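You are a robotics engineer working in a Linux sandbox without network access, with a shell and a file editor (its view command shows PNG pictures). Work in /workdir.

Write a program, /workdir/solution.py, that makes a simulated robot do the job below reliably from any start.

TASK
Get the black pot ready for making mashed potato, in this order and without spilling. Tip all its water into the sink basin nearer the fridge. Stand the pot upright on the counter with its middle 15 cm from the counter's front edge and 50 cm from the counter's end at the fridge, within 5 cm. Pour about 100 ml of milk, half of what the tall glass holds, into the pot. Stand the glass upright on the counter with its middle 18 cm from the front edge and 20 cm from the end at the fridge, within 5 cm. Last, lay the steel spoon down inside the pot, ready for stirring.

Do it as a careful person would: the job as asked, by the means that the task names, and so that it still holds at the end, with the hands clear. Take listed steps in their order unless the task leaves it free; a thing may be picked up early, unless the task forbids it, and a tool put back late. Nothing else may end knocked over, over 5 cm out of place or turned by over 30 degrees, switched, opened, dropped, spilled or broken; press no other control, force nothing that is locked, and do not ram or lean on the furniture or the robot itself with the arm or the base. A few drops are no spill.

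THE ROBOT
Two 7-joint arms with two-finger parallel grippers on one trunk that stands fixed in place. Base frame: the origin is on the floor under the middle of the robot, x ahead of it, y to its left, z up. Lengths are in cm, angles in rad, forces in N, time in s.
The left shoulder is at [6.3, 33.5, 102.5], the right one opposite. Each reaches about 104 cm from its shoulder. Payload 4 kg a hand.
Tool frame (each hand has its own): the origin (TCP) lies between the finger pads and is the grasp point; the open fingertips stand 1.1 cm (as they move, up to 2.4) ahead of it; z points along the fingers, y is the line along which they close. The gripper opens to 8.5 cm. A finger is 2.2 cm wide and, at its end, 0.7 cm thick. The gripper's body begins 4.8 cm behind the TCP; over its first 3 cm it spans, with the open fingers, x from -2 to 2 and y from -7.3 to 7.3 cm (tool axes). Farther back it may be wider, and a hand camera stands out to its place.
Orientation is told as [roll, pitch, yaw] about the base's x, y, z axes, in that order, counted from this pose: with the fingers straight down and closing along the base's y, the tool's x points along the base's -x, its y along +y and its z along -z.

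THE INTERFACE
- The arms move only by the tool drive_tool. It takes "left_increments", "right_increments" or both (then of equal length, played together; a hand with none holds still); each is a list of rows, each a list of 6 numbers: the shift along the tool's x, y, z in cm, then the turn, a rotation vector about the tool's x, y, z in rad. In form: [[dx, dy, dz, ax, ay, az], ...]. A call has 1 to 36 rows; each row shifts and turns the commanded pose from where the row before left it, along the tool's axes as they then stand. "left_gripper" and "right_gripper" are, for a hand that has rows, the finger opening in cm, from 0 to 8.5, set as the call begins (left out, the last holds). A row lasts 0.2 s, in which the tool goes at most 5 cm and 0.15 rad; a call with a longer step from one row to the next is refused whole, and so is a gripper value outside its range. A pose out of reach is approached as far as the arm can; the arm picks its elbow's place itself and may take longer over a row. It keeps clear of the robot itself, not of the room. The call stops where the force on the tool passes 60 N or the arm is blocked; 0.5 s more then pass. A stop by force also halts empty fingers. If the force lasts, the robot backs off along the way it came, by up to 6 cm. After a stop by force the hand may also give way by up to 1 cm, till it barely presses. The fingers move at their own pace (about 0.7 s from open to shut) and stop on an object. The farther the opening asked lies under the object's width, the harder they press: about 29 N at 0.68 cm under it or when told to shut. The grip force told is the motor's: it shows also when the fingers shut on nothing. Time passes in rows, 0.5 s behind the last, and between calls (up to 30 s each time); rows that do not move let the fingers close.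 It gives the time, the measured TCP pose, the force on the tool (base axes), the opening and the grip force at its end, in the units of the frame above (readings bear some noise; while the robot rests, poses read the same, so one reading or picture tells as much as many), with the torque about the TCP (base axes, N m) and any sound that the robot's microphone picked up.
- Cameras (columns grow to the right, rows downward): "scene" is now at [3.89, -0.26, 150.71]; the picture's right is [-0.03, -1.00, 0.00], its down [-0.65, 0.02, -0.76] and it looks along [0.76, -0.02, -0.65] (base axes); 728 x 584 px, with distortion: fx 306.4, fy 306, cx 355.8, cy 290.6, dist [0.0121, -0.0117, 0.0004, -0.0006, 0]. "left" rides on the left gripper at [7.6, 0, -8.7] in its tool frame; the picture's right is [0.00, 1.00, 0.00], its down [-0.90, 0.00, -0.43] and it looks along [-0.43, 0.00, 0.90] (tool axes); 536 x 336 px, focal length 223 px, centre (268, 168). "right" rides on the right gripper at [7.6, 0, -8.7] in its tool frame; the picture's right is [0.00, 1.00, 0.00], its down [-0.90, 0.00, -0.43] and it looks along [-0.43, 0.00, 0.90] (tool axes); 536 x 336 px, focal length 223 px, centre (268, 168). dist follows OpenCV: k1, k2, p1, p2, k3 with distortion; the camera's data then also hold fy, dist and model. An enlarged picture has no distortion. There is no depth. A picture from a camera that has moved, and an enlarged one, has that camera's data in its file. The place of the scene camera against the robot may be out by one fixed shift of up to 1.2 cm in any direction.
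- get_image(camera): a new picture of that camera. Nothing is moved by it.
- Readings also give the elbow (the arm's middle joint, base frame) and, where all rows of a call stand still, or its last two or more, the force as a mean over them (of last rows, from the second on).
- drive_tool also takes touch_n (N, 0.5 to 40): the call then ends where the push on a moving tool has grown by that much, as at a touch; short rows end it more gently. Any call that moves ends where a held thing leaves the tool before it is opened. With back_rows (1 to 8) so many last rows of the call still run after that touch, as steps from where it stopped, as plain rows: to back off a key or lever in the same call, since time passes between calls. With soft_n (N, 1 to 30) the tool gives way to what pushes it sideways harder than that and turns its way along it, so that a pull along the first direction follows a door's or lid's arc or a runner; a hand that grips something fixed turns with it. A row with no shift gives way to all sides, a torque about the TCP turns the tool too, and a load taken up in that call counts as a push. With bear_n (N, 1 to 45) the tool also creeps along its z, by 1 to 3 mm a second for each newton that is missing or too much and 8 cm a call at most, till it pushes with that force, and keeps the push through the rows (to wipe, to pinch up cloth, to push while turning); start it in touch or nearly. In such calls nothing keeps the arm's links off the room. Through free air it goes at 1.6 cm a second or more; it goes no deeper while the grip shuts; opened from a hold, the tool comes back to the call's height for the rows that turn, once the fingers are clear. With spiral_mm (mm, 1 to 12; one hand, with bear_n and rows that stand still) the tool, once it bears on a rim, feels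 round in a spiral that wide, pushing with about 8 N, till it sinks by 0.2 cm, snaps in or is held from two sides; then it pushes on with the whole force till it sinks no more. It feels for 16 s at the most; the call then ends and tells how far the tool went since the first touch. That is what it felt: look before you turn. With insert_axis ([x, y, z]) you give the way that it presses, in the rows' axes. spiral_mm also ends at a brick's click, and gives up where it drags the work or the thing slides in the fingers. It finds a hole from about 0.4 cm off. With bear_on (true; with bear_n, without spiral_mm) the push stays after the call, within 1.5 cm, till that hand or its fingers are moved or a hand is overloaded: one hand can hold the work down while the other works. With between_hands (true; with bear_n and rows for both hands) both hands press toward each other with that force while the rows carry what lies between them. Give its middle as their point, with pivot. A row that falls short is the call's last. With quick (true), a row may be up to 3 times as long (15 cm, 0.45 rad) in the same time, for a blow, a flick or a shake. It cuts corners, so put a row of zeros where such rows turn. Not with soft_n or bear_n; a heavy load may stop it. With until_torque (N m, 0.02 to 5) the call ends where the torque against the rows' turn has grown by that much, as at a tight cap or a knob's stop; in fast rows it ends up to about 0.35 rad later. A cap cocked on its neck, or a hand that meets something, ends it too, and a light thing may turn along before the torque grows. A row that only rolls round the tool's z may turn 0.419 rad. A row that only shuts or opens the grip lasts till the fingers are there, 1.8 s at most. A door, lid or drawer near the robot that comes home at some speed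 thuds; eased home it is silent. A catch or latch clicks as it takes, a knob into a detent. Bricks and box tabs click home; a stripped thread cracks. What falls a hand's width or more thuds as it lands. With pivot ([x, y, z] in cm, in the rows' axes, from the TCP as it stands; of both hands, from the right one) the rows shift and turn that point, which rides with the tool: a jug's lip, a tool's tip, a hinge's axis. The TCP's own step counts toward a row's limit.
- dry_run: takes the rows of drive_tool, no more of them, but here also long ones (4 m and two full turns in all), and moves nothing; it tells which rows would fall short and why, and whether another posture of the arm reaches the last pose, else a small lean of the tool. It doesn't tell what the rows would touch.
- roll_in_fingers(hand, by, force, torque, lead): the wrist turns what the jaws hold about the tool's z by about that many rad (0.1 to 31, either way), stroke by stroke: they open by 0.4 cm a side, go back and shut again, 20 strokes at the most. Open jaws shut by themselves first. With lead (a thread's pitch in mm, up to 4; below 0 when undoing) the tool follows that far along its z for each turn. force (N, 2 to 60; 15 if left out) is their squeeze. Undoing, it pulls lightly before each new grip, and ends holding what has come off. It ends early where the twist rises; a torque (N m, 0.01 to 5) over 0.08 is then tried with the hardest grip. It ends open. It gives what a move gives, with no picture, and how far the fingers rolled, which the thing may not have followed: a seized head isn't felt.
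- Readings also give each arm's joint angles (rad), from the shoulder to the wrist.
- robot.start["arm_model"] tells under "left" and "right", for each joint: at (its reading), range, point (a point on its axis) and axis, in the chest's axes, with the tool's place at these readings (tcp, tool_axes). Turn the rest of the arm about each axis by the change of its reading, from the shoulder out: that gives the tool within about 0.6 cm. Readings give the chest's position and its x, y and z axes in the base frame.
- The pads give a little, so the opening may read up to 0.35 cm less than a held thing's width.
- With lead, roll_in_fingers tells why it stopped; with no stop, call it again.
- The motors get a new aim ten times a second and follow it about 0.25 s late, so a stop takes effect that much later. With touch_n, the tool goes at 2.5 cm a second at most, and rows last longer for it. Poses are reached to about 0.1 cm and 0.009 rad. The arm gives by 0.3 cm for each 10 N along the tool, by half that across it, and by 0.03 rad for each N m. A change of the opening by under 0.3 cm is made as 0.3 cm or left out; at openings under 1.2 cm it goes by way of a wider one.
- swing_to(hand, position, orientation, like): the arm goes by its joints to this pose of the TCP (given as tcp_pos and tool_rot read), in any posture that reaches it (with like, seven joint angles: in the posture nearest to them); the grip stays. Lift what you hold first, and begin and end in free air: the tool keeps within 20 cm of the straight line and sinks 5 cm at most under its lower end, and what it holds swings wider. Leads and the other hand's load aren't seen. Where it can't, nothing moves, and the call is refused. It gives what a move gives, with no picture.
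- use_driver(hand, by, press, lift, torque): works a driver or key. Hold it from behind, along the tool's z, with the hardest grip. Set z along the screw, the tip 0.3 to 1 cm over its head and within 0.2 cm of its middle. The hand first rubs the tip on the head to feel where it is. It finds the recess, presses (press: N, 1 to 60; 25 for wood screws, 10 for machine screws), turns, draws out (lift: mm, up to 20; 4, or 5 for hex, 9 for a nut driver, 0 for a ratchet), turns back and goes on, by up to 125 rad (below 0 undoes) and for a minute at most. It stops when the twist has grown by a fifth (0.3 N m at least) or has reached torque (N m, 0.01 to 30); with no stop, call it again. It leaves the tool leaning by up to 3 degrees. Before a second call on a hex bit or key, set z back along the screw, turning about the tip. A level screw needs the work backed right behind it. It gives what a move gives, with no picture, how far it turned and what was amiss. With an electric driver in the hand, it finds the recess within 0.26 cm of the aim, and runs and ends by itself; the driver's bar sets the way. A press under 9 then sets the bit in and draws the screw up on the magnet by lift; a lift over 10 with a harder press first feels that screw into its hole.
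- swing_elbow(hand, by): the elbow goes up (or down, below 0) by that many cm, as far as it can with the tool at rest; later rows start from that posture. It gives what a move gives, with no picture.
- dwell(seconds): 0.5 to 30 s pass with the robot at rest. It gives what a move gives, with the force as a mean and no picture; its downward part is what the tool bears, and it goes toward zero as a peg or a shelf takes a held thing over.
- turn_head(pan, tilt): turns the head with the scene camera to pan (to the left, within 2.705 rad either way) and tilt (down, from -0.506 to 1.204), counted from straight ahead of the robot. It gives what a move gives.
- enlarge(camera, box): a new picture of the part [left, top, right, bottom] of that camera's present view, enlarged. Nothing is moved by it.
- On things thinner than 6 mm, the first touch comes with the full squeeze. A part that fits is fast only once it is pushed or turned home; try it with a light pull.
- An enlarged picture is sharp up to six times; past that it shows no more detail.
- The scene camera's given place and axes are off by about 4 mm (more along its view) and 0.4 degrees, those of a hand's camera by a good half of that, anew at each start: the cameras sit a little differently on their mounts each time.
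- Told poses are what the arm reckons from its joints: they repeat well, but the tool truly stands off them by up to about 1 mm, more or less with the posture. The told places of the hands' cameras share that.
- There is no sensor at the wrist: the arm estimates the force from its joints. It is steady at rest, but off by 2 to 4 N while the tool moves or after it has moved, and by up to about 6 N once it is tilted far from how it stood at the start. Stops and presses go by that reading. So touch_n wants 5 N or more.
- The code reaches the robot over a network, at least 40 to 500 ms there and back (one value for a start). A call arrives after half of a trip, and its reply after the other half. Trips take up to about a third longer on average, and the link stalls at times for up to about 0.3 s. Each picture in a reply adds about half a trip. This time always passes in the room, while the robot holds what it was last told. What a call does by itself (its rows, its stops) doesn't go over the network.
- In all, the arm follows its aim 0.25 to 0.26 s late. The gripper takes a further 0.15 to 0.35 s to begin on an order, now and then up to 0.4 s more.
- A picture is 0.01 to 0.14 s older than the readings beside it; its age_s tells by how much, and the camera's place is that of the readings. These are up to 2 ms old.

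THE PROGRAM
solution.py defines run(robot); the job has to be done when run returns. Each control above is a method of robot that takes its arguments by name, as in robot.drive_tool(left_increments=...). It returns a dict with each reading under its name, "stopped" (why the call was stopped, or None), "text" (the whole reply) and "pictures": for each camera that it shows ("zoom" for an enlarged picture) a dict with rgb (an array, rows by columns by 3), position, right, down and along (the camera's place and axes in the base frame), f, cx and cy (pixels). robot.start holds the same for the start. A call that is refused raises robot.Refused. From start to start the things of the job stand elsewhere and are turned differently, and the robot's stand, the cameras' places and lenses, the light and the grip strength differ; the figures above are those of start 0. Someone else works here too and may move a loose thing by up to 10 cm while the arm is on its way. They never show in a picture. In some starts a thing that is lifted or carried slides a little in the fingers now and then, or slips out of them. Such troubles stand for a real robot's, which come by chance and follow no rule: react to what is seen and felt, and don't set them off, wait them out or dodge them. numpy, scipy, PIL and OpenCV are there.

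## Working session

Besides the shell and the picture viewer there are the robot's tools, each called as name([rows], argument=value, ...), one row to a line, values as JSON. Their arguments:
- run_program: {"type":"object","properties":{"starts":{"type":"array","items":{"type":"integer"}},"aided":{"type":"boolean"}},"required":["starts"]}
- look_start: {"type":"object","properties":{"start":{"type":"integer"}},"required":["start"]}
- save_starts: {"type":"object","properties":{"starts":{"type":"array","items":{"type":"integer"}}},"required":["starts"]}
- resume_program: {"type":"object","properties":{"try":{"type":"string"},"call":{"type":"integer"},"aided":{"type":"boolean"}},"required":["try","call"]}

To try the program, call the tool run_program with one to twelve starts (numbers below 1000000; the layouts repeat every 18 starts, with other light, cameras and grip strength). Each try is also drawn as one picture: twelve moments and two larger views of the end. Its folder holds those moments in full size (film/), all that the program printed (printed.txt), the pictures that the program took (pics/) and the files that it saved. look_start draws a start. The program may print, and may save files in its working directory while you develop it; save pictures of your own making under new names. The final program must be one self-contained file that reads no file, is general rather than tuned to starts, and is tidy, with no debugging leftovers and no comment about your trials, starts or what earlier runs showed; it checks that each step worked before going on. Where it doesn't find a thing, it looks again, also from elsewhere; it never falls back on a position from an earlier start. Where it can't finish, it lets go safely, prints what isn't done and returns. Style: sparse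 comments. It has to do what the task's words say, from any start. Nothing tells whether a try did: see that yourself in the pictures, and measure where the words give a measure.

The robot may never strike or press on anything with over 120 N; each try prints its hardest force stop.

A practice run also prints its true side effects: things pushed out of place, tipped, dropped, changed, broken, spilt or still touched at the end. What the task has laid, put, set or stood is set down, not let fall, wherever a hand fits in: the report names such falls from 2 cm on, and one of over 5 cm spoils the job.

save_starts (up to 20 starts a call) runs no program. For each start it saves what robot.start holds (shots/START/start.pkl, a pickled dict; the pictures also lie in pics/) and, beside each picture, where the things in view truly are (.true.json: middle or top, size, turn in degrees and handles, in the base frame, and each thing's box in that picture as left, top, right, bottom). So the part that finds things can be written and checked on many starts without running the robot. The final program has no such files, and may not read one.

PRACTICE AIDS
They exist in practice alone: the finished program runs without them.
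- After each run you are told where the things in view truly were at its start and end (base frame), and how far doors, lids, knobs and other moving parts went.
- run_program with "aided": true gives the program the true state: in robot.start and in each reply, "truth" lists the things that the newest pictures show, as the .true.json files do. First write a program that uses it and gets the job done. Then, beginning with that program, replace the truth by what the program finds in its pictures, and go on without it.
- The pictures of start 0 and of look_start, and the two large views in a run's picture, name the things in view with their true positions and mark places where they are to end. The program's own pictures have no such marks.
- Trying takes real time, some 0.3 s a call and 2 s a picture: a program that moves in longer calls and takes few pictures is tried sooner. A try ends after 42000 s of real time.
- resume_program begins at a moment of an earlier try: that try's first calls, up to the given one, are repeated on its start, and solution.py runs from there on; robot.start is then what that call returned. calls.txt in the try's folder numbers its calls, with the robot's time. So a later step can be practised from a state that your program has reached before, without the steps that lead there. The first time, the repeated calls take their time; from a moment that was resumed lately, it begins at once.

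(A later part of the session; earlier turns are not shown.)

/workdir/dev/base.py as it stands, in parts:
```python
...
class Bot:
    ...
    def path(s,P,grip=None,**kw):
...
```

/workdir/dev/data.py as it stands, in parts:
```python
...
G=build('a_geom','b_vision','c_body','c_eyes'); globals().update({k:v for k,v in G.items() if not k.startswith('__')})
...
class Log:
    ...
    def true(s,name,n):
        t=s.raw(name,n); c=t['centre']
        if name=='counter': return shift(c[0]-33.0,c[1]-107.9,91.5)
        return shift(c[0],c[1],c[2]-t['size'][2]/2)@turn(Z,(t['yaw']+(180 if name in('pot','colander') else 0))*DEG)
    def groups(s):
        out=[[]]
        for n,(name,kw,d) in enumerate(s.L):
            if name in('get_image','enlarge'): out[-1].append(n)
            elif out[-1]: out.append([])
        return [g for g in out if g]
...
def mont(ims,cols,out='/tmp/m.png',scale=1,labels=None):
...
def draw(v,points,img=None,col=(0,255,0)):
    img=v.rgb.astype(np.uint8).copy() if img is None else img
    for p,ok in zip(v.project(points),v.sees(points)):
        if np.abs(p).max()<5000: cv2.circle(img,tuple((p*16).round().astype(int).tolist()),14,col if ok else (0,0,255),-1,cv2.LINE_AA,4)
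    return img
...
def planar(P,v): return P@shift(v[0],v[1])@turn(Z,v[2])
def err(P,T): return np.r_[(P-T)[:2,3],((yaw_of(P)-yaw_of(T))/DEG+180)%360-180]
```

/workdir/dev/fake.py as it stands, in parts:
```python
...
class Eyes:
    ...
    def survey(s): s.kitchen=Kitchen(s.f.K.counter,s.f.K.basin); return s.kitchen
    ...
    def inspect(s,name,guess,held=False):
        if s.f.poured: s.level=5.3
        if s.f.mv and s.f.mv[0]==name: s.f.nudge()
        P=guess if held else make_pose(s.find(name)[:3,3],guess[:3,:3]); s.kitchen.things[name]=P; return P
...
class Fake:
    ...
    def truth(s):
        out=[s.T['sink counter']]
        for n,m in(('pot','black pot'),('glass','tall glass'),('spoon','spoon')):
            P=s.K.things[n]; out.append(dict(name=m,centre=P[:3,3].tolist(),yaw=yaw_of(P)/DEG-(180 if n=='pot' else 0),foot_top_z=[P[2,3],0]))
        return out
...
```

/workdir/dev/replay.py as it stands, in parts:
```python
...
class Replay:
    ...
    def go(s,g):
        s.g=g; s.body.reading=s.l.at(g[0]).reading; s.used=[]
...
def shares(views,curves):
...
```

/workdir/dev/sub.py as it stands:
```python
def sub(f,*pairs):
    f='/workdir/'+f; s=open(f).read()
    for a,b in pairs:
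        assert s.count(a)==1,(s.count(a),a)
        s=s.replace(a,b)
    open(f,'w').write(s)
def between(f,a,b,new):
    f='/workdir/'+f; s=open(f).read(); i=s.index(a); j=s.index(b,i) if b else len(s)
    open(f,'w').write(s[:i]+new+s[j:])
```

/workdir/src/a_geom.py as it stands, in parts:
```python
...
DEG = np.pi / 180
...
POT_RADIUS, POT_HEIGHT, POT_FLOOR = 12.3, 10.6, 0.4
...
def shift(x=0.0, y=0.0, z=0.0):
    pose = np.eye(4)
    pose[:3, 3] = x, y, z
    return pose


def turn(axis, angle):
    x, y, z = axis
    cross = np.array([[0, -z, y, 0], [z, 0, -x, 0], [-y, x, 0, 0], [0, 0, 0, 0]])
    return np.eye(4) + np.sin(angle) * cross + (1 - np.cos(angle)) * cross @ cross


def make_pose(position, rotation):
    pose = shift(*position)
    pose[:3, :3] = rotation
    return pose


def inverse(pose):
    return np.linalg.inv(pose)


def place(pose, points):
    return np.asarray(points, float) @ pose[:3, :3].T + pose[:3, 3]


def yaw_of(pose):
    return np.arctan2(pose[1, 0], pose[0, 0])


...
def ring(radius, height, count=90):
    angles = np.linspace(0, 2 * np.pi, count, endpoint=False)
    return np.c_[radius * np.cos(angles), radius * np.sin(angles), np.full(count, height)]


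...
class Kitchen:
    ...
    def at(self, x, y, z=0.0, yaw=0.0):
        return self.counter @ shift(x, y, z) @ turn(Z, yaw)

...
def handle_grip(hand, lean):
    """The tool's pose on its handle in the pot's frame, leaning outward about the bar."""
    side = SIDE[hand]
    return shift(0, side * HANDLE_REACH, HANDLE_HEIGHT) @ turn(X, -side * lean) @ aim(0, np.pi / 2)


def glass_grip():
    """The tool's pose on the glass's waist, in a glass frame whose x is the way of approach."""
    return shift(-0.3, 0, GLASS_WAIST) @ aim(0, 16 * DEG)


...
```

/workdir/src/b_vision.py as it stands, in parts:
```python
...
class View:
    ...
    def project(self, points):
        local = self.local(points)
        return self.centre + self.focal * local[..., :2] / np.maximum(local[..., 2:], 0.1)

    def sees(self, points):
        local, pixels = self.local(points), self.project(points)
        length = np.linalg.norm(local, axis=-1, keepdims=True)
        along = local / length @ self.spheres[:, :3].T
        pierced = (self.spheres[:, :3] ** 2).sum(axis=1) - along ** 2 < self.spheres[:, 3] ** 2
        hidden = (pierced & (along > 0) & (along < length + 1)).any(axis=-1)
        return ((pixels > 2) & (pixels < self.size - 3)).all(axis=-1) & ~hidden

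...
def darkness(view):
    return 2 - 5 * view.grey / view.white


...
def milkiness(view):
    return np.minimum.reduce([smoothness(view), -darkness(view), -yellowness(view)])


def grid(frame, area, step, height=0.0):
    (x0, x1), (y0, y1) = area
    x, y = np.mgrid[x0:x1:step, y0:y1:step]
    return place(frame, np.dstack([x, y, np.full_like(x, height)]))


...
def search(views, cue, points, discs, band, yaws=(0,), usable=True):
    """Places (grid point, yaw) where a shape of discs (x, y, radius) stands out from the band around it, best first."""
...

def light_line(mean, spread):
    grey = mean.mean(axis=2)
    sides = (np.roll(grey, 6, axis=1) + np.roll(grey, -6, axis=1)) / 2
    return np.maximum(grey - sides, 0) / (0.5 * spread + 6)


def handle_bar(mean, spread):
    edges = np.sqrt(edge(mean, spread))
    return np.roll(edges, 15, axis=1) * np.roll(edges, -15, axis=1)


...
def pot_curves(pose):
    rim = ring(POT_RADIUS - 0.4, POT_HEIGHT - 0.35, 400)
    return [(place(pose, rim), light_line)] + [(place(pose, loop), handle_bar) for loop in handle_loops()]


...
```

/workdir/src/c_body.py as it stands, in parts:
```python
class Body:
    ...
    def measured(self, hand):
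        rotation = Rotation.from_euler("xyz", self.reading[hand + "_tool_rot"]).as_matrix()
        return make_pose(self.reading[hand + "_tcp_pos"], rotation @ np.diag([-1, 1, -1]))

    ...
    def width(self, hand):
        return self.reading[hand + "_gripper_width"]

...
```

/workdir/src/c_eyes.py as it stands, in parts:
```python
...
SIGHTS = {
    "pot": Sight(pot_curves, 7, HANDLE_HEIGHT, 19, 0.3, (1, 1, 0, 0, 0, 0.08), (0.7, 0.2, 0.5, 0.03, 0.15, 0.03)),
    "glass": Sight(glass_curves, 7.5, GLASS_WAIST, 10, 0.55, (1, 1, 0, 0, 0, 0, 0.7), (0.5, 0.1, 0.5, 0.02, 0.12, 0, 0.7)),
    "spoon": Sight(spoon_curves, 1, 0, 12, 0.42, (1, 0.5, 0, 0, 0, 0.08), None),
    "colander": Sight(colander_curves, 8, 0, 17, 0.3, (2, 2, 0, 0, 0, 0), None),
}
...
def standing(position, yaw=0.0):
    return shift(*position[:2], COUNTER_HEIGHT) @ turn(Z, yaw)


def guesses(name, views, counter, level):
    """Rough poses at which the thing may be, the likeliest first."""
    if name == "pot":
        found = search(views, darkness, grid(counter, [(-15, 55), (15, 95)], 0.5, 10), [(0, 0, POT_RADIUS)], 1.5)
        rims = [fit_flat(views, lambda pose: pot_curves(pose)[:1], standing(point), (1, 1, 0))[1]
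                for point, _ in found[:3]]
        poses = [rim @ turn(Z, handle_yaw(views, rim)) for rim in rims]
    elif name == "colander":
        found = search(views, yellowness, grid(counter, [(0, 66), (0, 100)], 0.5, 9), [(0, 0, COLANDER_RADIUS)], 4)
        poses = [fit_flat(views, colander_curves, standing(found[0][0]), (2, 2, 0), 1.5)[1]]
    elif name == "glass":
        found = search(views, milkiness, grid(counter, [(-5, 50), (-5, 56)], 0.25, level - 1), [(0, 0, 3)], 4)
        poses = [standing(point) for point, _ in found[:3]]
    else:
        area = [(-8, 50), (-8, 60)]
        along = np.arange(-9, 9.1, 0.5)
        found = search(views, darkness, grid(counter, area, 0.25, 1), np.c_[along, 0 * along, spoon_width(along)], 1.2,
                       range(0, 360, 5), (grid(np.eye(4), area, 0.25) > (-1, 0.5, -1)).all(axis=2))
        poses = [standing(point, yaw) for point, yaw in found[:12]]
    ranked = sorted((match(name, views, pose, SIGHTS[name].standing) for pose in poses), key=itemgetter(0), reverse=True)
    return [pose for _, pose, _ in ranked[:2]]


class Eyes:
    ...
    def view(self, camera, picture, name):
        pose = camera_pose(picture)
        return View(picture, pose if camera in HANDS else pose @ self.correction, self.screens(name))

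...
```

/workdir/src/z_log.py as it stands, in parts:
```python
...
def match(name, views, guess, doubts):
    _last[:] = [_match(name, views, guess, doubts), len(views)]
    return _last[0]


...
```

```bash
cd /workdir; sed -n '232,272p;420,446p' runs/011_start28/printed.txt | grep -v NOTE | cut -c1-130; cat dev/logpics.py
```

```text
122 swing_to t 186.8 rt 2484 0 
      l [33.93, 31.71, 125.69] F [-1.9, -0.9, -3.5] w 8.51 0.0 q [-0.03, -0.47, 0.53, 1.89, -0.7, 1.35, 1.3]
123 enlarge left [322, 8, 431, 76]
124 enlarge right [229, 84, 360, 167]
125 enlarge scene [436, 240, 535, 320]
SEEN glass  3 a 0.78 [ 60.34 -32.85  99.  ] yaw -11.9 tilt 0.0 moved 0.20 level 5.43 102 ml
126 enlarge left [195, 21, 445, 177]
127 enlarge right [57, 35, 295, 184]
128 enlarge scene [268, 217, 466, 376]
UNSEEN pot  3 a 0.23 [55.01 -3.34 96.8 ] yaw 8.5 tilt 0.0 moved 0.32 
129 get_image left
130 get_image right
131 enlarge scene [182, 139, 511, 403]
132 enlarge left [182, 29, 440, 191]
133 enlarge right [41, 34, 278, 183]
134 enlarge scene [249, 220, 449, 380]
UNSEEN pot  3 a 0.07 [53.93  0.88 96.8 ] yaw -28.2 tilt 0.0 moved 0.37 
135 enlarge left [282, 0, 479, 123]
136 enlarge right [193, 49, 441, 204]
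137 enlarge scene [410, 202, 594, 350]
UNSEEN pot  3 a 0.06 [ 61.56 -38.08  96.8 ] yaw 43.7 tilt 0.0 moved 0.81 
138 drive_tool t 197.3 rt 2952 15 
      r [44.15, -31.06, 124.05] F [1.1, -1.7, -1.6] w 8.51 0.0 q [-0.71, -0.35, -0.44, 1.7, -0.34, 1.1, 0.29]
139 enlarge left [195, 21, 445, 177]
140 enlarge right [0, 50, 350, 270]
141 enlarge scene [268, 217, 466, 376]
UNSEEN pot  3 a 0.15 [55.11 -3.34 96.8 ] yaw 8.4 tilt 0.0 moved 0.35 
142 get_image left
143 get_image right
144 enlarge scene [182, 139, 511, 403]
145 enlarge left [173, 12, 413, 162]
146 enlarge right [0, 16, 334, 226]
147 enlarge scene [266, 202, 451, 350]
UNSEEN pot  3 a 0.07 [61.72 -1.17 96.8 ] yaw 11.4 tilt 0.0 moved 0.74 
148 enlarge left [279, 30, 536, 190]
149 enlarge right [33, 73, 451, 336]
150 enlarge scene [374, 288, 638, 499]
UNSEEN pot  3 a 0.03 [ 30.1  -27.38  96.8 ] yaw -23.1 tilt 0.0 moved 0.06 
Trouble while trying to lay the spoon in the pot: there is no clear way for the right arm
151 drive_tool t 205.9 rt 3296 11 
      r [30.19, -37.17, 132.8] F [-0.8, -1.0, -1.5] w 8.51 0.0 q [-0.39, -0.5, 0.35, 1.6, -0.58, 1.55, 0.96]
255 drive_tool t 295.5 rt 6894 3 
      r [55.8, -41.16, 98.25] F [-0.4, -0.6, -1.8] w 2.64 0.0 q [-0.25, 0.37, 0.13, 1.68, -0.44, 0.93, 0.86]
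256 enlarge left [328, 20, 446, 93]
257 get_image right
258 enlarge scene [451, 258, 566, 350]
SEEN spoon  3 a 0.59 [ 58.4 -40.4  92.4] yaw 14.2 tilt 0.0 moved 0.48 
259 drive_tool t 297.9 rt 6988 4 
      r [56.18, -41.15, 95.31] F [0.5, -1.9, -1.6] w 2.64 0.1 q [-0.25, 0.41, 0.12, 1.73, -0.47, 0.84, 0.87]
260 drive_tool t 300.6 rt 7087 12 STOP stopped in row 10 (right hand): the force on the tool changed by as much as was asked; the 
      r [56.21, -41.2, 94.3] F [-0.6, 0.1, 0.2] w 2.64 0.0 q [-0.26, 0.42, 0.11, 1.75, -0.48, 0.81, 0.89]
261 drive_tool t 301.4 rt 7119 1 
      r [56.19, -41.23, 94.5] F [1.8, 0.3, -2.7] w 2.64 0.1 q [-0.26, 0.42, 0.12, 1.74, -0.48, 0.81, 0.89]
262 drive_tool t 303.5 rt 7197 5 
      r [56.19, -41.22, 94.49] F [-0.2, 0.8, -1.9] w 0.24 27.9 q [-0.26, 0.42, 0.12, 1.74, -0.48, 0.81, 0.89]
   TRUE spoon [58.2, -41.0, 93.1] 3.0 80
Trouble while trying to lay the spoon in the pot: the spoon is not held
263 drive_tool t 305.8 rt 7282 5 
      r [56.19, -41.23, 94.49] F [-0.2, 0.8, -1.9] w 2.6 0.0 q [-0.26, 0.42, 0.12, 1.74, -0.48, 0.81, 0.89]
   TRUE spoon [58.3, -40.8, 92.4] -11.0 14
264 drive_tool t 309.4 rt 7417 14 
      r [51.21, -41.2, 111.53] F [1.6, 0.6, -1.5] w 2.6 0.0 q [-0.25, 0.17, 0.16, 1.51, -0.35, 1.27, 0.71]
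265 drive_tool t 312.4 rt 7525 8 
      r [30.06, -37.19, 132.76] F [0.2, -0.7, -4.0] w 8.51 0.0 q [-0.32, -0.52, 0.36, 1.61, -0.54, 1.52, 0.91]
266 enlarge left [195, 21, 444, 177]
267 enlarge right [57, 34, 295, 183]
268 enlarge scene [268, 217, 466, 376]
import sys,pickle
from PIL import Image,ImageDraw
run,out,cols,scale=sys.argv[1],sys.argv[2],int(sys.argv[3]),float(sys.argv[4])
L=pickle.load(open(run+'/log.pkl','rb'))
ims=[]
for n in map(int,sys.argv[5:]):
    for k,c in L[n][2]['pictures'].items():
        i=Image.fromarray(c['rgb']); i=i.resize((int(i.width*scale),int(i.height*scale)),Image.LANCZOS); ImageDraw.Draw(i).text((3,3),f"{n} {L[n][1].get('camera',k)}",fill=(0,255,0)); ims.append(i)
w=max(i.width for i in ims)
rows=[ims[k:k+cols] for k in range(0,len(ims),cols)]
W=Image.new('RGB',(w*cols,sum(max(i.height for i in r) for r in rows))); y=0
for r in rows:
    for k,i in enumerate(r): W.paste(i,(w*k,y))
    y+=max(i.height for i in r)
W.save(out)
```

```bash
cd /workdir; python dev/logpics.py runs/011_start28 /tmp/m.png 3 0.8 126 127 128 256 257 258
```

```text
(no output)
```

View /tmp/m.png

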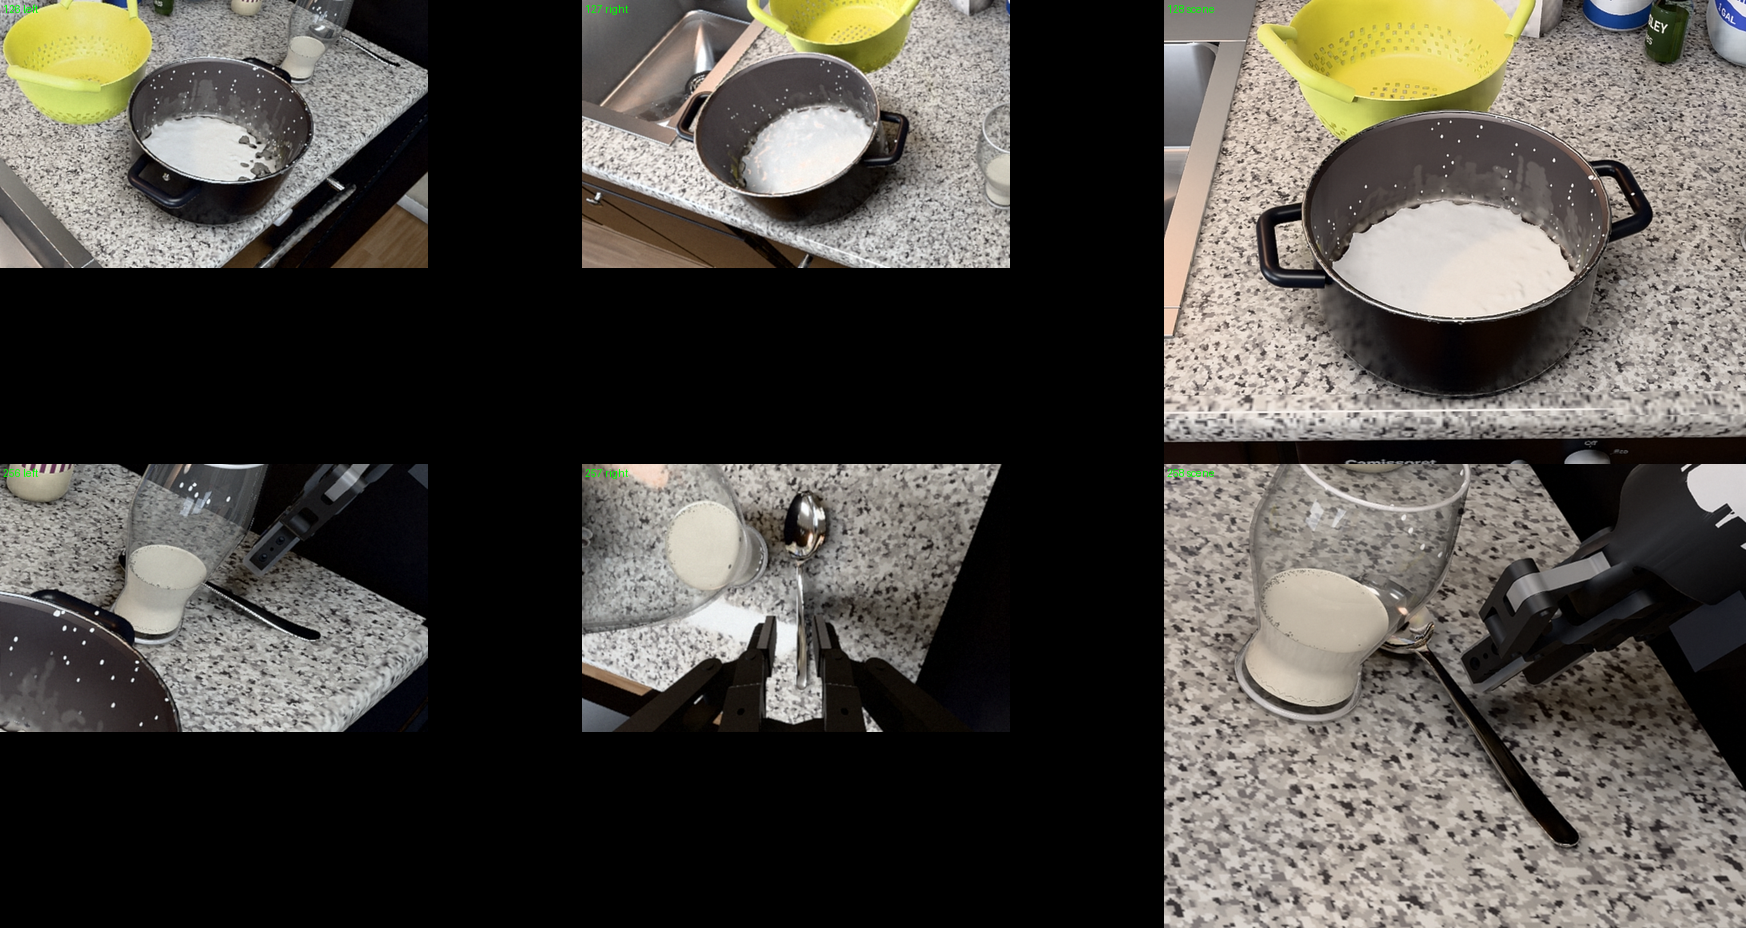

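```bash
cd /workdir; cat > /tmp/t.py <<'E'
import sys,time; sys.path.insert(0,'dev')
from replay import *
plain=G['match']; last=[]
def m(*a): r=plain(*a); last.append((r,a[1])); return r
G['match']=m; ims=[]
for run in ['011_start28','011_start29','011_start60','011_start68']:
    r=Replay(run); gs=r.l.groups(); r.go(gs[0]); K=r.eyes.survey(); k=0
    for g in gs[1:]:
        r.go(g); b=r.body; T=r.l.true('pot',g[-1]); K.things['glass']=r.l.true('glass',g[-1])
        if abs(T[2,3]-91.5)>.2 or g[0]>215 or g[0]<60: continue
        last.clear(); r.eyes.inspect('pot',T)
        if not last: continue
        (a,P,lv),vs=last[-1]
        if min(v.sees(pot_curves(T)[0][0]).mean() for v in vs)<.4: continue
        print(run[4:],'%.2f'%a,r.used,err(P,T),shares(vs,pot_curves(P)))
        if run=='011_start28' and 126 in g: ims+=[cv2.resize(draw(v,np.vstack([c for c,_ in pot_curves(P)])[::6]),None,fx=584/v.rgb.shape[0],fy=584/v.rgb.shape[0]) for v in vs]
mont(ims,2,scale=.9)
E
python /tmp/t.py
```

```text
start28 0.71 [69, 73, 71] [-0.06  0.13  0.85] 0.67(99) 0.60(99) 0.57(99) | 0.96(99) 0.58(99) 0.46(99) | 0.96(99) 0.89(99) 0.86(99)
start28 0.58 [101, 102] [-0.39  0.05 -1.2 ] 0.97(62) 0.00( 0) 0.52(99) | 0.76(40) 0.69( 2) 0.78(99)
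start28 0.30 [127, 128] [-0.25 -0.02 -2.49] 0.83(99) 0.57(99) 0.42(99) | 0.69(99) 0.57(99) 0.62(99)
start28 0.20 [140, 141] [-0.13 -0.04 -2.57] 0.82(99) 0.40(99) 0.37(99) | 0.67(99) 0.57(99) 0.66(99)
start28 0.31 [153, 154] [-0.25 -0.01 -2.44] 0.86(99) 0.56(99) 0.44(99) | 0.69(99) 0.57(99) 0.63(99)
start28 0.21 [166, 167] [-0.15 -0.03 -2.57] 0.83(99) 0.18(99) 0.41(99) | 0.67(99) 0.57(99) 0.64(99)
start28 0.30 [179, 180] [-0.25 -0.03 -2.45] 0.89(99) 0.55(99) 0.39(99) | 0.68(99) 0.57(99) 0.62(99)
start28 0.25 [192, 193] [-0.16 -0.04 -2.55] 0.85(99) 0.14(95) 0.38(99) | 0.65(99) 0.57(99) 0.63(99)
start28 0.59 [205, 206] [-0.06  0.17  0.28] 0.89(89) 0.87(99) 0.88(99) | 0.88(99) 0.66(99) 0.80(74)
start29 0.70 [69, 70, 71] [ 0.14  0.26 -0.01] 0.64(99) 0.60(99) 0.65(99) | 0.97(99) 0.50(99) 0.53(99) | 0.86(99) 0.98(99) 0.94(99)
start29 0.78 [102, 103] [-0.01  0.36  0.04] 0.95(63) 0.00( 0) 0.57(99) | 0.80(56) 0.99(99) 0.93(99)
start29 0.51 [125, 126, 127] [-0.16 -0.1  -0.05] 0.67(99) 0.62(99) 0.43(99) | 0.70(99) 0.46(99) 0.39(99) | 0.62(99) 0.59(99) 0.42(99)
start29 0.39 [146, 147, 148] [0.15 0.28 2.96] 0.47(93) 0.41(99) 0.54(68) | 0.91(70) 0.06(31) 0.52(99) | 0.67(90) 0.79(99) 0.54(99)
start29 0.47 [161, 159, 160] [-0.19 -0.07 -0.04] 0.39(99) 0.30(99) 0.21(99) | 0.74(99) 0.50(99) 0.41(99) | 0.62(99) 0.61(99) 0.46(99)
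start29 0.58 [171, 172, 173] [ 0.03  0.11 -0.26] 0.54(99) 0.60(99) 0.50(99) | 0.93(69) 0.01(12) 0.57(71) | 0.73(99) 0.93(99) 0.95(99)
start60 0.74 [73, 74, 75] [-0.05  0.45  0.34] 0.70(99) 0.78(99) 0.64(99) | 0.95(99) 0.54(99) 0.70(99) | 0.78(99) 0.75(99) 0.95(99)
start60 0.79 [134, 135] [-0.09  0.6   0.59] 0.95(62) 0.00( 0) 0.63(99) | 0.61(46) 0.88(45) 0.96(99)
start60 0.59 [157, 158, 159] [-0.3   0.34  0.29] 0.48(99) 0.80(99) 0.65(99) | 0.65(99) 0.53(99) 0.53(99) | 0.51(99) 0.49(99) 0.52(99)
start60 0.48 [178, 179, 180] [-0.15  0.5   3.62] 0.52(92) 0.47(99) 0.48(99) | 0.81(64) 0.15( 9) 0.00( 0) | 0.46(93) 0.58(99) 0.53(99)
start60 0.53 [190, 191, 192] [-0.12  0.53  0.38] 0.56(99) 0.75(99) 0.64(99) | 0.73(99) 0.56(99) 0.65(99) | 0.64(99) 0.90(99) 0.96(99)
start68 0.73 [72, 70, 71] [0.24 0.06 0.29] 0.78(99) 0.65(99) 0.56(99) | 0.98(99) 0.24(99) 0.66(99) | 0.94(99) 1.00(99) 0.88(99)
start68 0.82 [101, 102] [0.15 0.08 0.36] 0.97(63) 0.00( 0) 0.66(99) | 0.85(55) 1.00(60) 0.88(99)
start68 0.51 [124, 125, 126] [-0.09 -0.31  0.29] 0.59(99) 0.70(99) 0.64(99) | 0.86(99) 0.43(99) 0.86(99) | 0.67(99) 0.96(99) 0.79(99)
start68 0.55 [148, 146, 147] [-0.18 -0.02  0.18] 0.47(91) 0.60(99) 0.43(44) | 0.69(69) 0.71(99) 0.00( 0) | 0.54(89) 0.98(99) 0.83(99)
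start68 0.59 [157, 158, 159] [ 0.07 -0.08  0.27] 0.56(99) 0.63(99) 0.65(99) | 0.96(99) 0.49(99) 0.84(99) | 0.76(99) 0.99(99) 0.90(99)
```

View /tmp/m.png

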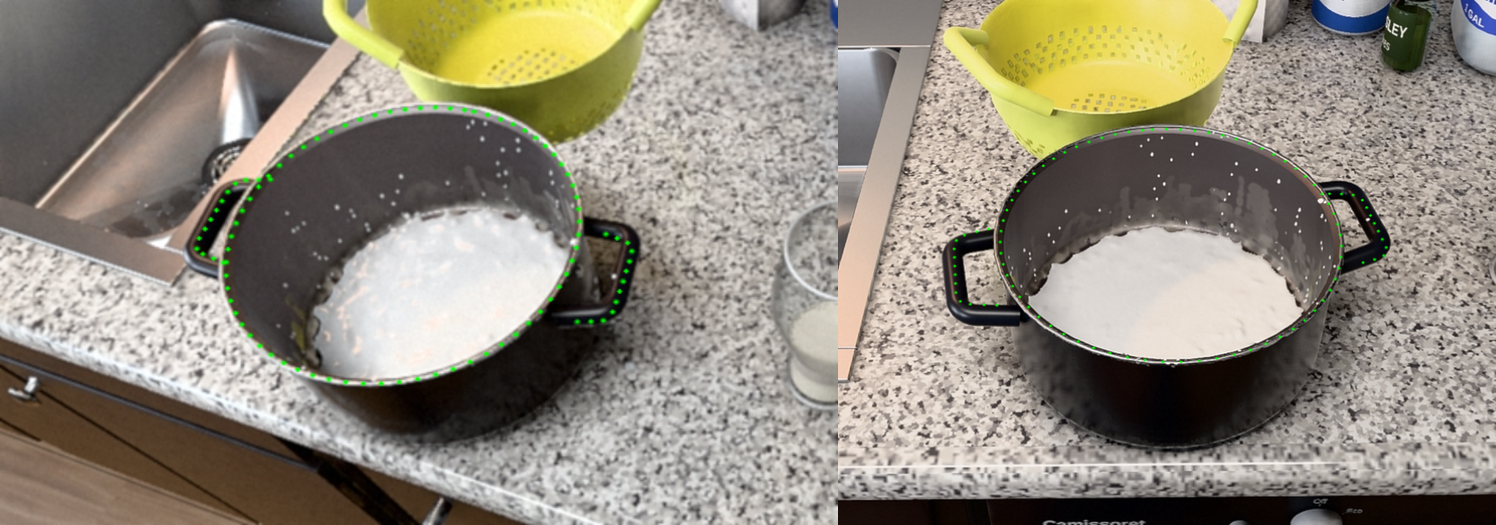

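```bash
cd /workdir; grep -h " w -\?0\.[0-5]" runs/*/printed.txt | sed 's/.* w /w /; s/ q.*//' | sort | uniq -c | head -20; cat > dev/bench.py <<'E'
"""Close looks of logged tries, with the truth."""
from replay import *
import re,sys,os,time
def samples(run,name):
    r=Replay(run); gs=r.l.groups()
    for g in gs[:2]:
        r.go(g[:5]); K=r.eyes.survey()
        if K: break
    pics=[]
    for l in open(f'/workdir/runs/{run}/printed.txt'):
        m=re.match(r'(\d+) (enlarge|get_image)',l)
        if m: pics.append(int(m[1]))
        m=re.match(r'(?:UN)?SEEN (\w+) (held)? (\d) a',l)
        if m and m[1]==name:
            ns=pics[-int(m[3]):]; yield r,ns,views_of(r,ns,name),r.l.true(name,ns[-1]),bool(m[2])
def views_of(r,ns,name):
    r.go(ns)
    for o in('pot','glass'): r.eyes.kitchen.things[o]=r.l.true(o,ns[-1])
    return [r.eyes.view(r.l.L[n][1]['camera'],next(iter(r.l.L[n][2]['pictures'].values())),name) for n in ns]
ALL=[r[14:] for r in sorted(glob.glob('/workdir/runs/01*'))]
def both(f,runs=ALL):
    import multiprocessing as mp
    cv2.setNumThreads(1)
    with mp.Pool(2) as p: return [x for part in p.map(f,runs,1) for x in part]
E
cat > /tmp/t.py <<'E'
import sys; sys.path.insert(0,'dev')
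from bench import *
old=G['light_line']
def mk(k):
    def f(mean, spread):
        grey = mean.mean(axis=2)
        sides = np.array([np.roll(grey, by, axis=1) for by in (6,-6)]); sp=np.array([np.roll(spread, by, axis=1) for by in (6,-6)])
        return np.maximum(grey - np.maximum(sides.mean(0),(sides-k*sp).max(0)), 0) / (0.5 * spread + 6)
    return f
V=[old,mk(0),mk(1),mk(2)]
def f(run):
    rng=np.random.default_rng(1); out=[]
    for r,ns,vs,T,held in samples(run,'pot'):
        if held or min(np.linalg.norm(v.project(place(T,(0,0,7)))/v.size-.5) for v in vs)>.04: continue
        if run[:3]=='010' and rng.random()<.5: continue
        guess=planar(T,rng.normal(0,(.4,.4,.02))); row=[]
        for v in V:
            G['light_line']=v; a,P,_=match('pot',vs,guess,SIGHTS['pot'].standing); e=err(P,T); row+=[a,np.hypot(*e[:2]),abs(e[2])]
        out.append([run[:3]=='011' and ns[0]>(150 if '60' in run else 120)]+row)
    return out
R=np.array(both(f))
for milk in(0,1):
    S=R[R[:,0]==milk,1:].reshape(-1,len(V),3); print('milk',milk,len(S))
    for i in range(len(V)): print(i,'a',np.percentile(S[:,i,0],(0,10,50)),'pos',np.percentile(S[:,i,1],(50,90,100)),'yaw',np.percentile(S[:,i,2],(50,90,100)))
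E
time OMP_NUM_THREADS=1 python /tmp/t.py
```

```text
      2 w 0.0 18.4
      1 w 0.0 18.6
      1 w 0.0 18.7
      1 w 0.0 21.3
      2 w 0.0 21.4
      1 w 0.0 21.8
      2 w 0.0 22.7
      1 w 0.0 23.0
      1 w 0.0 23.2
      1 w 0.0 23.5
      2 w 0.0 23.6
      2 w 0.0 23.7
      1 w 0.0 24.0
      1 w 0.0 28.6
      1 w 0.0 29.2
      2 w 0.0 29.4
      1 w 0.0 31.3
      1 w 0.0 31.4
      1 w 0.0 32.0
      1 w 0.0 32.3
milk 0 70
0 a [0.58 0.67 0.73] pos [0.25 0.42 0.61] yaw [0.15 0.49 1.18]
1 a [0.48 0.58 0.65] pos [0.23 0.4  0.62] yaw [0.17 0.53 1.16]
2 a [0.53 0.61 0.68] pos [0.24 0.45 0.56] yaw [0.17 0.55 0.9 ]
3 a [0.56 0.63 0.7 ] pos [0.26 0.42 0.57] yaw [0.19 0.55 1.46]
milk 1 28
0 a [0.15 0.17 0.42] pos [0.32 0.48 0.56] yaw [2.43 3.59 4.11]
1 a [0.42 0.43 0.48] pos [0.16 0.47 0.68] yaw [0.66 0.88 0.94]
2 a [0.46 0.47 0.51] pos [0.17 0.51 0.6 ] yaw [0.69 0.92 0.95]
3 a [0.24 0.35 0.5 ] pos [0.24 0.51 0.54] yaw [0.74 3.47 3.81]
real	0m44.556s
user	1m22.392s
sys	0m2.233s
```

```bash
cd /workdir; cat > /tmp/t.py <<'E'
import sys; sys.path.insert(0,'dev')
from bench import *
old=G['light_line']
def mk(k):
    def f(mean, spread):
        grey = mean.mean(axis=2)
        sides = np.array([np.roll(grey, by, axis=1) for by in (6,-6)]); sp=np.array([np.roll(spread, by, axis=1) for by in (6,-6)])
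        return np.maximum(grey - np.maximum(sides.mean(0),(sides-k*sp).max(0)), 0) / (0.5 * spread + 6)
    return f
V=[old,mk(0),mk(1)]
def f(run):
    rng=np.random.default_rng(1); out=[]
    for name in('pot','glass'):
      for r,ns,vs,T,held in samples(run,name):
        if name=='pot' and not held: continue
        b=r.body; s=SIGHTS[name]
        if held and name=='pot': guess=min((b.measured('left')@inverse(handle_grip('left',l*DEG)) for l in (16,19,22)),key=lambda P:np.linalg.norm(place(P,(0,-15.2,8.8))-b.measured('right')[:3,3]))
        elif held: h='left' if b.width('left')<7.5 else 'right'; guess=make_pose(T[:3,3],standing((0,0),yaw_of(b.measured(h)@inverse(glass_grip())))[:3,:3])
        else:
            if run[:3]=='010' and rng.random()<.6: continue
            guess=planar(T,rng.normal(0,(.4,.4,.02)))
        for false in (0,1)[:1+(not held)]:
            row=[]; 
            if false: guess=guess@turn(Z,rng.uniform(0,7))@shift(rng.uniform(3,8))
            for v in V:
                G['light_line']=v; a,P,lv=match(name,vs,guess,s.held if held else s.standing); c=(0,0,7.5 if name=='glass' else 5.3); e=np.linalg.norm(place(P,c)-place(T,c)); row+=[a*(not false or e>1),e]
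            out.append([name+' held'*held+' false'*false+' full'*(run[:3]=='011')]+row)
    return out
R=both(f)
for kind in sorted({r[0] for r in R}):
    S=np.array([r[1:] for r in R if r[0]==kind]).reshape(-1,len(V),2); print(kind,len(S))
    for i in range(len(V)): print('  ',i,'a',np.percentile(S[:,i,0],(0,10,50,90,100)),'pos',np.percentile(S[:,i,1],(50,90,100)))
E
time OMP_NUM_THREADS=1 python /tmp/t.py
```

```text
glass 29
   0 a [0.71 0.79 0.84 0.87 0.88] pos [0.2  0.33 0.42]
   1 a [0.68 0.75 0.81 0.84 0.85] pos [0.19 0.35 0.42]
   2 a [0.71 0.78 0.83 0.86 0.87] pos [0.2  0.33 0.42]
glass false 29
   0 a [0.   0.15 0.18 0.22 0.26] pos [6.95 7.84 8.76]
   1 a [0.   0.07 0.11 0.16 0.48] pos [6.94 7.77 8.38]
   2 a [0.   0.13 0.15 0.22 0.26] pos [7.16 8.02 8.75]
glass false full 40
   0 a [0.   0.   0.17 0.29 0.58] pos [5.25 8.34 8.97]
   1 a [0.   0.   0.11 0.19 0.48] pos [5.3  7.71 9.01]
   2 a [0.   0.   0.16 0.24 0.48] pos [5.36 7.84 8.98]
glass full 40
   0 a [0.45 0.76 0.82 0.85 0.88] pos [0.21 0.4  0.53]
   1 a [0.45 0.75 0.8  0.83 0.88] pos [0.21 0.39 0.53]
   2 a [0.45 0.76 0.82 0.85 0.88] pos [0.21 0.4  0.53]
glass held 39
   0 a [0.62 0.76 0.86 0.9  0.93] pos [0.19 0.32 0.44]
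   1 a [0.56 0.7  0.82 0.87 0.91] pos [0.19 0.32 0.46]
   2 a [0.6  0.75 0.85 0.89 0.92] pos [0.2  0.32 0.44]
glass held full 13
   0 a [0.74 0.75 0.79 0.87 0.9 ] pos [0.19 0.27 0.4 ]
   1 a [0.71 0.73 0.75 0.84 0.89] pos [0.18 0.26 0.44]
   2 a [0.74 0.74 0.78 0.86 0.89] pos [0.19 0.27 0.41]
pot held 36
   0 a [0.39 0.43 0.53 0.65 0.72] pos [0.35 0.47 0.53]
   1 a [0.32 0.41 0.52 0.63 0.67] pos [0.36 0.49 0.55]
   2 a [0.39 0.42 0.53 0.64 0.71] pos [0.36 0.49 0.56]
pot held full 12
   0 a [0.4  0.41 0.5  0.63 0.69] pos [0.4  0.46 0.48]
   1 a [0.38 0.42 0.48 0.63 0.66] pos [0.41 0.46 0.47]
   2 a [0.39 0.41 0.49 0.64 0.66] pos [0.4  0.46 0.47]
real	2m12.120s
user	4m19.979s
sys	0m1.969s
```

```bash
cd /workdir; cat > /tmp/a.py <<'E'
import sys; sys.path.insert(0,'dev')
from sub import *
between('src/b_vision.py','def light_line(','def handle_bar(','''def light_line(mean, spread):
    """Evidence of a line that is lighter than its two sides on average, and lighter than a side of even tone."""
    grey = mean.mean(axis=2)
    sides, spreads = (np.array([np.roll(part, by, axis=1) for by in (6, -6)]) for part in (grey, spread))
    return np.maximum(grey - np.maximum(sides.mean(axis=0), (sides - spreads).max(axis=0)), 0) / (0.5 * spread + 6)


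''')
sub('src/c_eyes.py',('HANDLE_HEIGHT, 19, 0.3,','HANDLE_HEIGHT, 19, 0.25,'))
E
python /tmp/a.py; cat >> dev/bench.py <<'E'
def wides(run):
    r=Replay(run); gs=r.l.groups()
    for g in gs[:2]:
        r.go(g[:5]); K=r.eyes.survey()
        if K: break
    L=r.l.L
    for n in range(g[0]+3,len(L)-2):
        if [(L[k][0],L[k][1].get('camera')) for k in (n,n+1,n+2)]==[('get_image','left'),('get_image','right'),('enlarge','scene')]:
            v=views_of(r,[n+2],None)[0]
            for kind,mid in(('small',(20,22,0)),('big',(25,55,5))):
                if np.linalg.norm(v.project(place(K.counter,mid))/v.size-.5)<.02: yield r,kind,[n,n+1,n+2]
E
cat > /tmp/t.py <<'E'
import sys; sys.path.insert(0,'dev')
from bench import *
cues=[darkness,lambda v:np.maximum(darkness(v),milkiness(v))]
def f(run):
    out=[]
    for r,kind,ns in wides(run):
        if kind!='big': continue
        vs=views_of(r,ns,'pot'); T=r.l.true('pot',ns[-1]); row='%s %d'%(run,ns[0])
        for cue,discs in ((cues[0],[(0,0,POT_RADIUS)]),(cues[1],[(0,0,POT_RADIUS)]),(cues[0],ring(POT_RADIUS-1.5,1.5,48))):
            found = search(vs, cue, grid(r.eyes.kitchen.counter, [(-15, 55), (15, 95)], 0.5, 10), discs, 1.5)
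            row+=' '+str(np.array([np.linalg.norm(p[:2]-T[:2,3]) for p,_ in found[:3]]).round(1))
        out.append(row)
        if run[:3]!='011': break
    return out
print('\n'.join(both(f)))
E
time OMP_NUM_THREADS=1 python /tmp/t.py
```

```text
010_start25 8 [ 1.1  4.3 43.4] [ 0.6 37.2 36.4] [0.9 4.  5.2]
010_start27 8 [ 0.8  5.6 39.3] [ 0.8  5.6 31.5] [ 0.6  5.7 37.1]
010_start36 8 [ 0.9  5.4 42.8] [ 1.1  1.  31.4] [ 1.   4.9 36.1]
010_start37 9 [ 0.6  5.3 37.6] [ 0.6  5.3 31.8] [0.6 5.  6.5]
010_start38 8 [ 1.2  5.8 36.6] [ 0.5  5.8 31.1] [ 1.   5.4 36.6]
010_start39 8 [ 0.4 30.3 43.7] [ 0.3 28.9 31.5] [ 0.3 47.7 46.4]
010_start40 8 [ 0.4 40.3 33.4] [ 0.4 29.2 28.7] [0.3 5.3 4.9]
010_start41 15 [ 1.4 42.6 38.1] [ 1.3 34.2 28.5] [ 1.   4.9 36.6]
010_start42 15 [ 1.8  5.7 32.2] [ 1.8  6.5 30.1] [ 0.9  5.7 36.9]
010_start44 8 [ 0.6 40.5 38.8] [ 0.3 35.6 29.5] [ 0.3  5.2 45.7]
010_start50 9 [ 1.   5.3 38.3] [1.  1.5 5.3] [ 1.1 37.2  5.8]
010_start51 8 [ 0.6  5.8 42.9] [ 0.6 27.8 31.4] [ 0.6 45.3 36.9]
011_start28 7 [1.  5.6 6.1] [1.2 0.9 5.6] [ 0.9  5.6 36.5]
011_start28 25 [1.  5.6 6.1] [1.2 0.9 5.6] [ 0.9  5.6 36.5]
011_start28 129 [ 8.  35.6  7.3] [2.4 4.9 5.2] [5.3 3.1 1.2]
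011_start28 142 [34.3 32.4  7.9] [ 2.8  2.1 41.3] [ 3.3  1.2 22.7]
011_start28 155 [ 8.5 35.6  7.3] [ 4.9  2.1 37.7] [5.3 3.1 2.2]
011_start28 168 [ 7.9 34.3  7.5] [ 2.9  2.1 41.3] [ 3.3  1.4 22.7]
011_start28 181 [ 7.4 35.6  6.8] [2.4 5.6 4.9] [5.3 3.1 1.2]
011_start28 194 [ 7.4 34.3 32.4] [2.9 2.1 5.2] [1.4 3.3 4.7]
011_start28 227 [ 8.   7.3 35.6] [2.4 4.9 5.6] [ 5.3  1.7 33.8]
011_start28 269 [ 6.8  7.8 35.6] [ 2.4  4.9 37.7] [ 5.3  1.2 34. ]
011_start28 282 [ 7.9 34.3 32.4] [ 2.9  2.1 41.3] [ 1.2  3.3 22.7]
011_start28 341 [ 8.   7.5 35.6] [1.9 4.9 5.2] [ 5.3  1.2 34. ]
011_start28 354 [ 7.4 34.3 32.4] [ 2.5  2.1 41.3] [1.4 3.3 5.4]
011_start29 7 [ 1.   5.  42.6] [ 0.7  5.  28.2] [0.7 5.  6.1]
011_start29 25 [ 1.   5.  42.6] [ 0.7  5.  28.2] [0.7 5.  6.1]
011_start29 161 [7.5 6.2 5.8] [34.2  2.5 37.4] [0.7 3.9 4.7]
011_start60 7 [1.  5.5 5.8] [ 0.5  5.5 31.8] [ 0.9  5.5 36.3]
011_start60 25 [1.  5.5 5.8] [ 0.5  5.5 31.8] [ 0.9  5.5 36.3]
011_start68 7 [ 0.7  5.3 42.5] [ 0.7  5.3 28. ] [0.7 5.3 6.4]
011_start68 25 [ 0.7  5.3 42.5] [ 0.7  5.3 27.8] [0.7 5.3 6.4]
real	0m5.895s
user	0m8.843s
sys	0m2.112s
```

```bash
cd /workdir; cat > /tmp/a.py <<'E'
import sys; sys.path.insert(0,'dev')
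from sub import *
sub('src/c_eyes.py',('''        found = search(views, darkness, grid(counter, [(-15, 55), (15, 95)], 0.5, 10), [(0, 0, POT_RADIUS)], 1.5)
''','''        wall = ring(POT_RADIUS - 1.5, 1.5, 48)
        found = search(views, darkness, grid(counter, [(-15, 55), (15, 95)], 0.5, 10), wall, 1.5)
'''),('''(1, 1, 0))[1]
                for point, _ in found[:3]]''','''(1, 1, 0))[1]
                for point, _ in found[:5]]'''))
E
python /tmp/a.py; cat > /tmp/t.py <<'E'
import sys; sys.path.insert(0,'dev')
from bench import *
def f(run):
    out=[]; seen=set()
    for r,kind,ns in wides(run):
      for name in (['pot'] if kind=='big' else ['glass','spoon']):
        T=r.l.true(name,ns[-1]); key=(name,*T[:2,3].round(),*r.l.true('glass',ns[-1])[:2,3].round(),*(r.l.at(ns[0]).measured('right')[:2,3]/5).round(),round(yaw_of(T),1))
        if key in seen or abs(T[2,3]-91.5)>.5: continue
        seen.add(key); vs=views_of(r,ns,name); t=time.time()
        gs=guesses(name,vs,r.eyes.kitchen.counter,5.5 if run[:3]=='011' and ns[0]>120 else 8); e=[err(g,T)*(1,1,name!='glass') for g in gs]
        out.append((np.hypot(*e[0][:2])<1.2 and abs(e[0][2])<4,'%s %d %s %s %s %.1fs'%(run,ns[0],name,*e,time.time()-t)))
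    return out
R=both(f); print(sum(r[0] for r in R),len(R)); print('\n'.join(r[1] for r in R if not r[0] or 'start28' in r[1]))
E
time OMP_NUM_THREADS=1 python /tmp/t.py; python dev/logpics.py runs/011_start28 /tmp/m.png 3 0.75 $(grep -B3 "UNSEEN spoon  3 a 0.\(25\|33\|38\)" runs/011_start28/printed.txt | grep -o "^[0-9]*")
```

```text
69 72
010_start40 150 spoon [   3.89   10.86 -137.4 ] [   0.74   12.75 -104.82] 1.7s
011_start28 7 pot [-0.18 -0.08  0.39] [-1.39 -3.99 67.65] 1.8s
011_start28 13 glass [ 0.13  0.04 -0.  ] [30.45 -5.5  -0.  ] 1.4s
011_start28 13 spoon [-0.11  0.09 -0.75] [-17.6   32.9   84.32] 1.5s
011_start28 129 pot [-0.08  0.11  0.78] [-0.09  0.12  0.78] 1.8s
011_start28 142 pot [-0.35 -0.19  0.83] [-0.35 -0.18  0.83] 1.8s
011_start28 244 glass [ 0.04  0.22 -0.  ] [-2.55 30.   -0.  ] 1.3s
011_start28 244 spoon [-0.11  0.18  2.85] [-17.89  25.39  83.93] 1.5s
011_start28 300 spoon [-17.97  26.1  108.84] [-17.59  35.09 106.99] 1.5s
011_start28 313 glass [ 0.1   0.15 -0.  ] [25.35 -4.62 -0.  ] 1.4s
011_start28 313 spoon [-0.53  0.42  2.69] [-11.93  30.52 108.71] 1.5s
011_start28 325 glass [ 0.12  0.12 -0.  ] [-12.23  28.15  -0.  ] 1.3s
011_start28 325 spoon [-0.69  0.39  2.38] [   8.11   10.85 -151.06] 1.5s
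011_start60 63 glass [-4.49  3.36 -0.  ] [17.27 10.03 -0.  ] 1.4s
real	1m3.537s
user	1m56.584s
sys	0m4.384s
```

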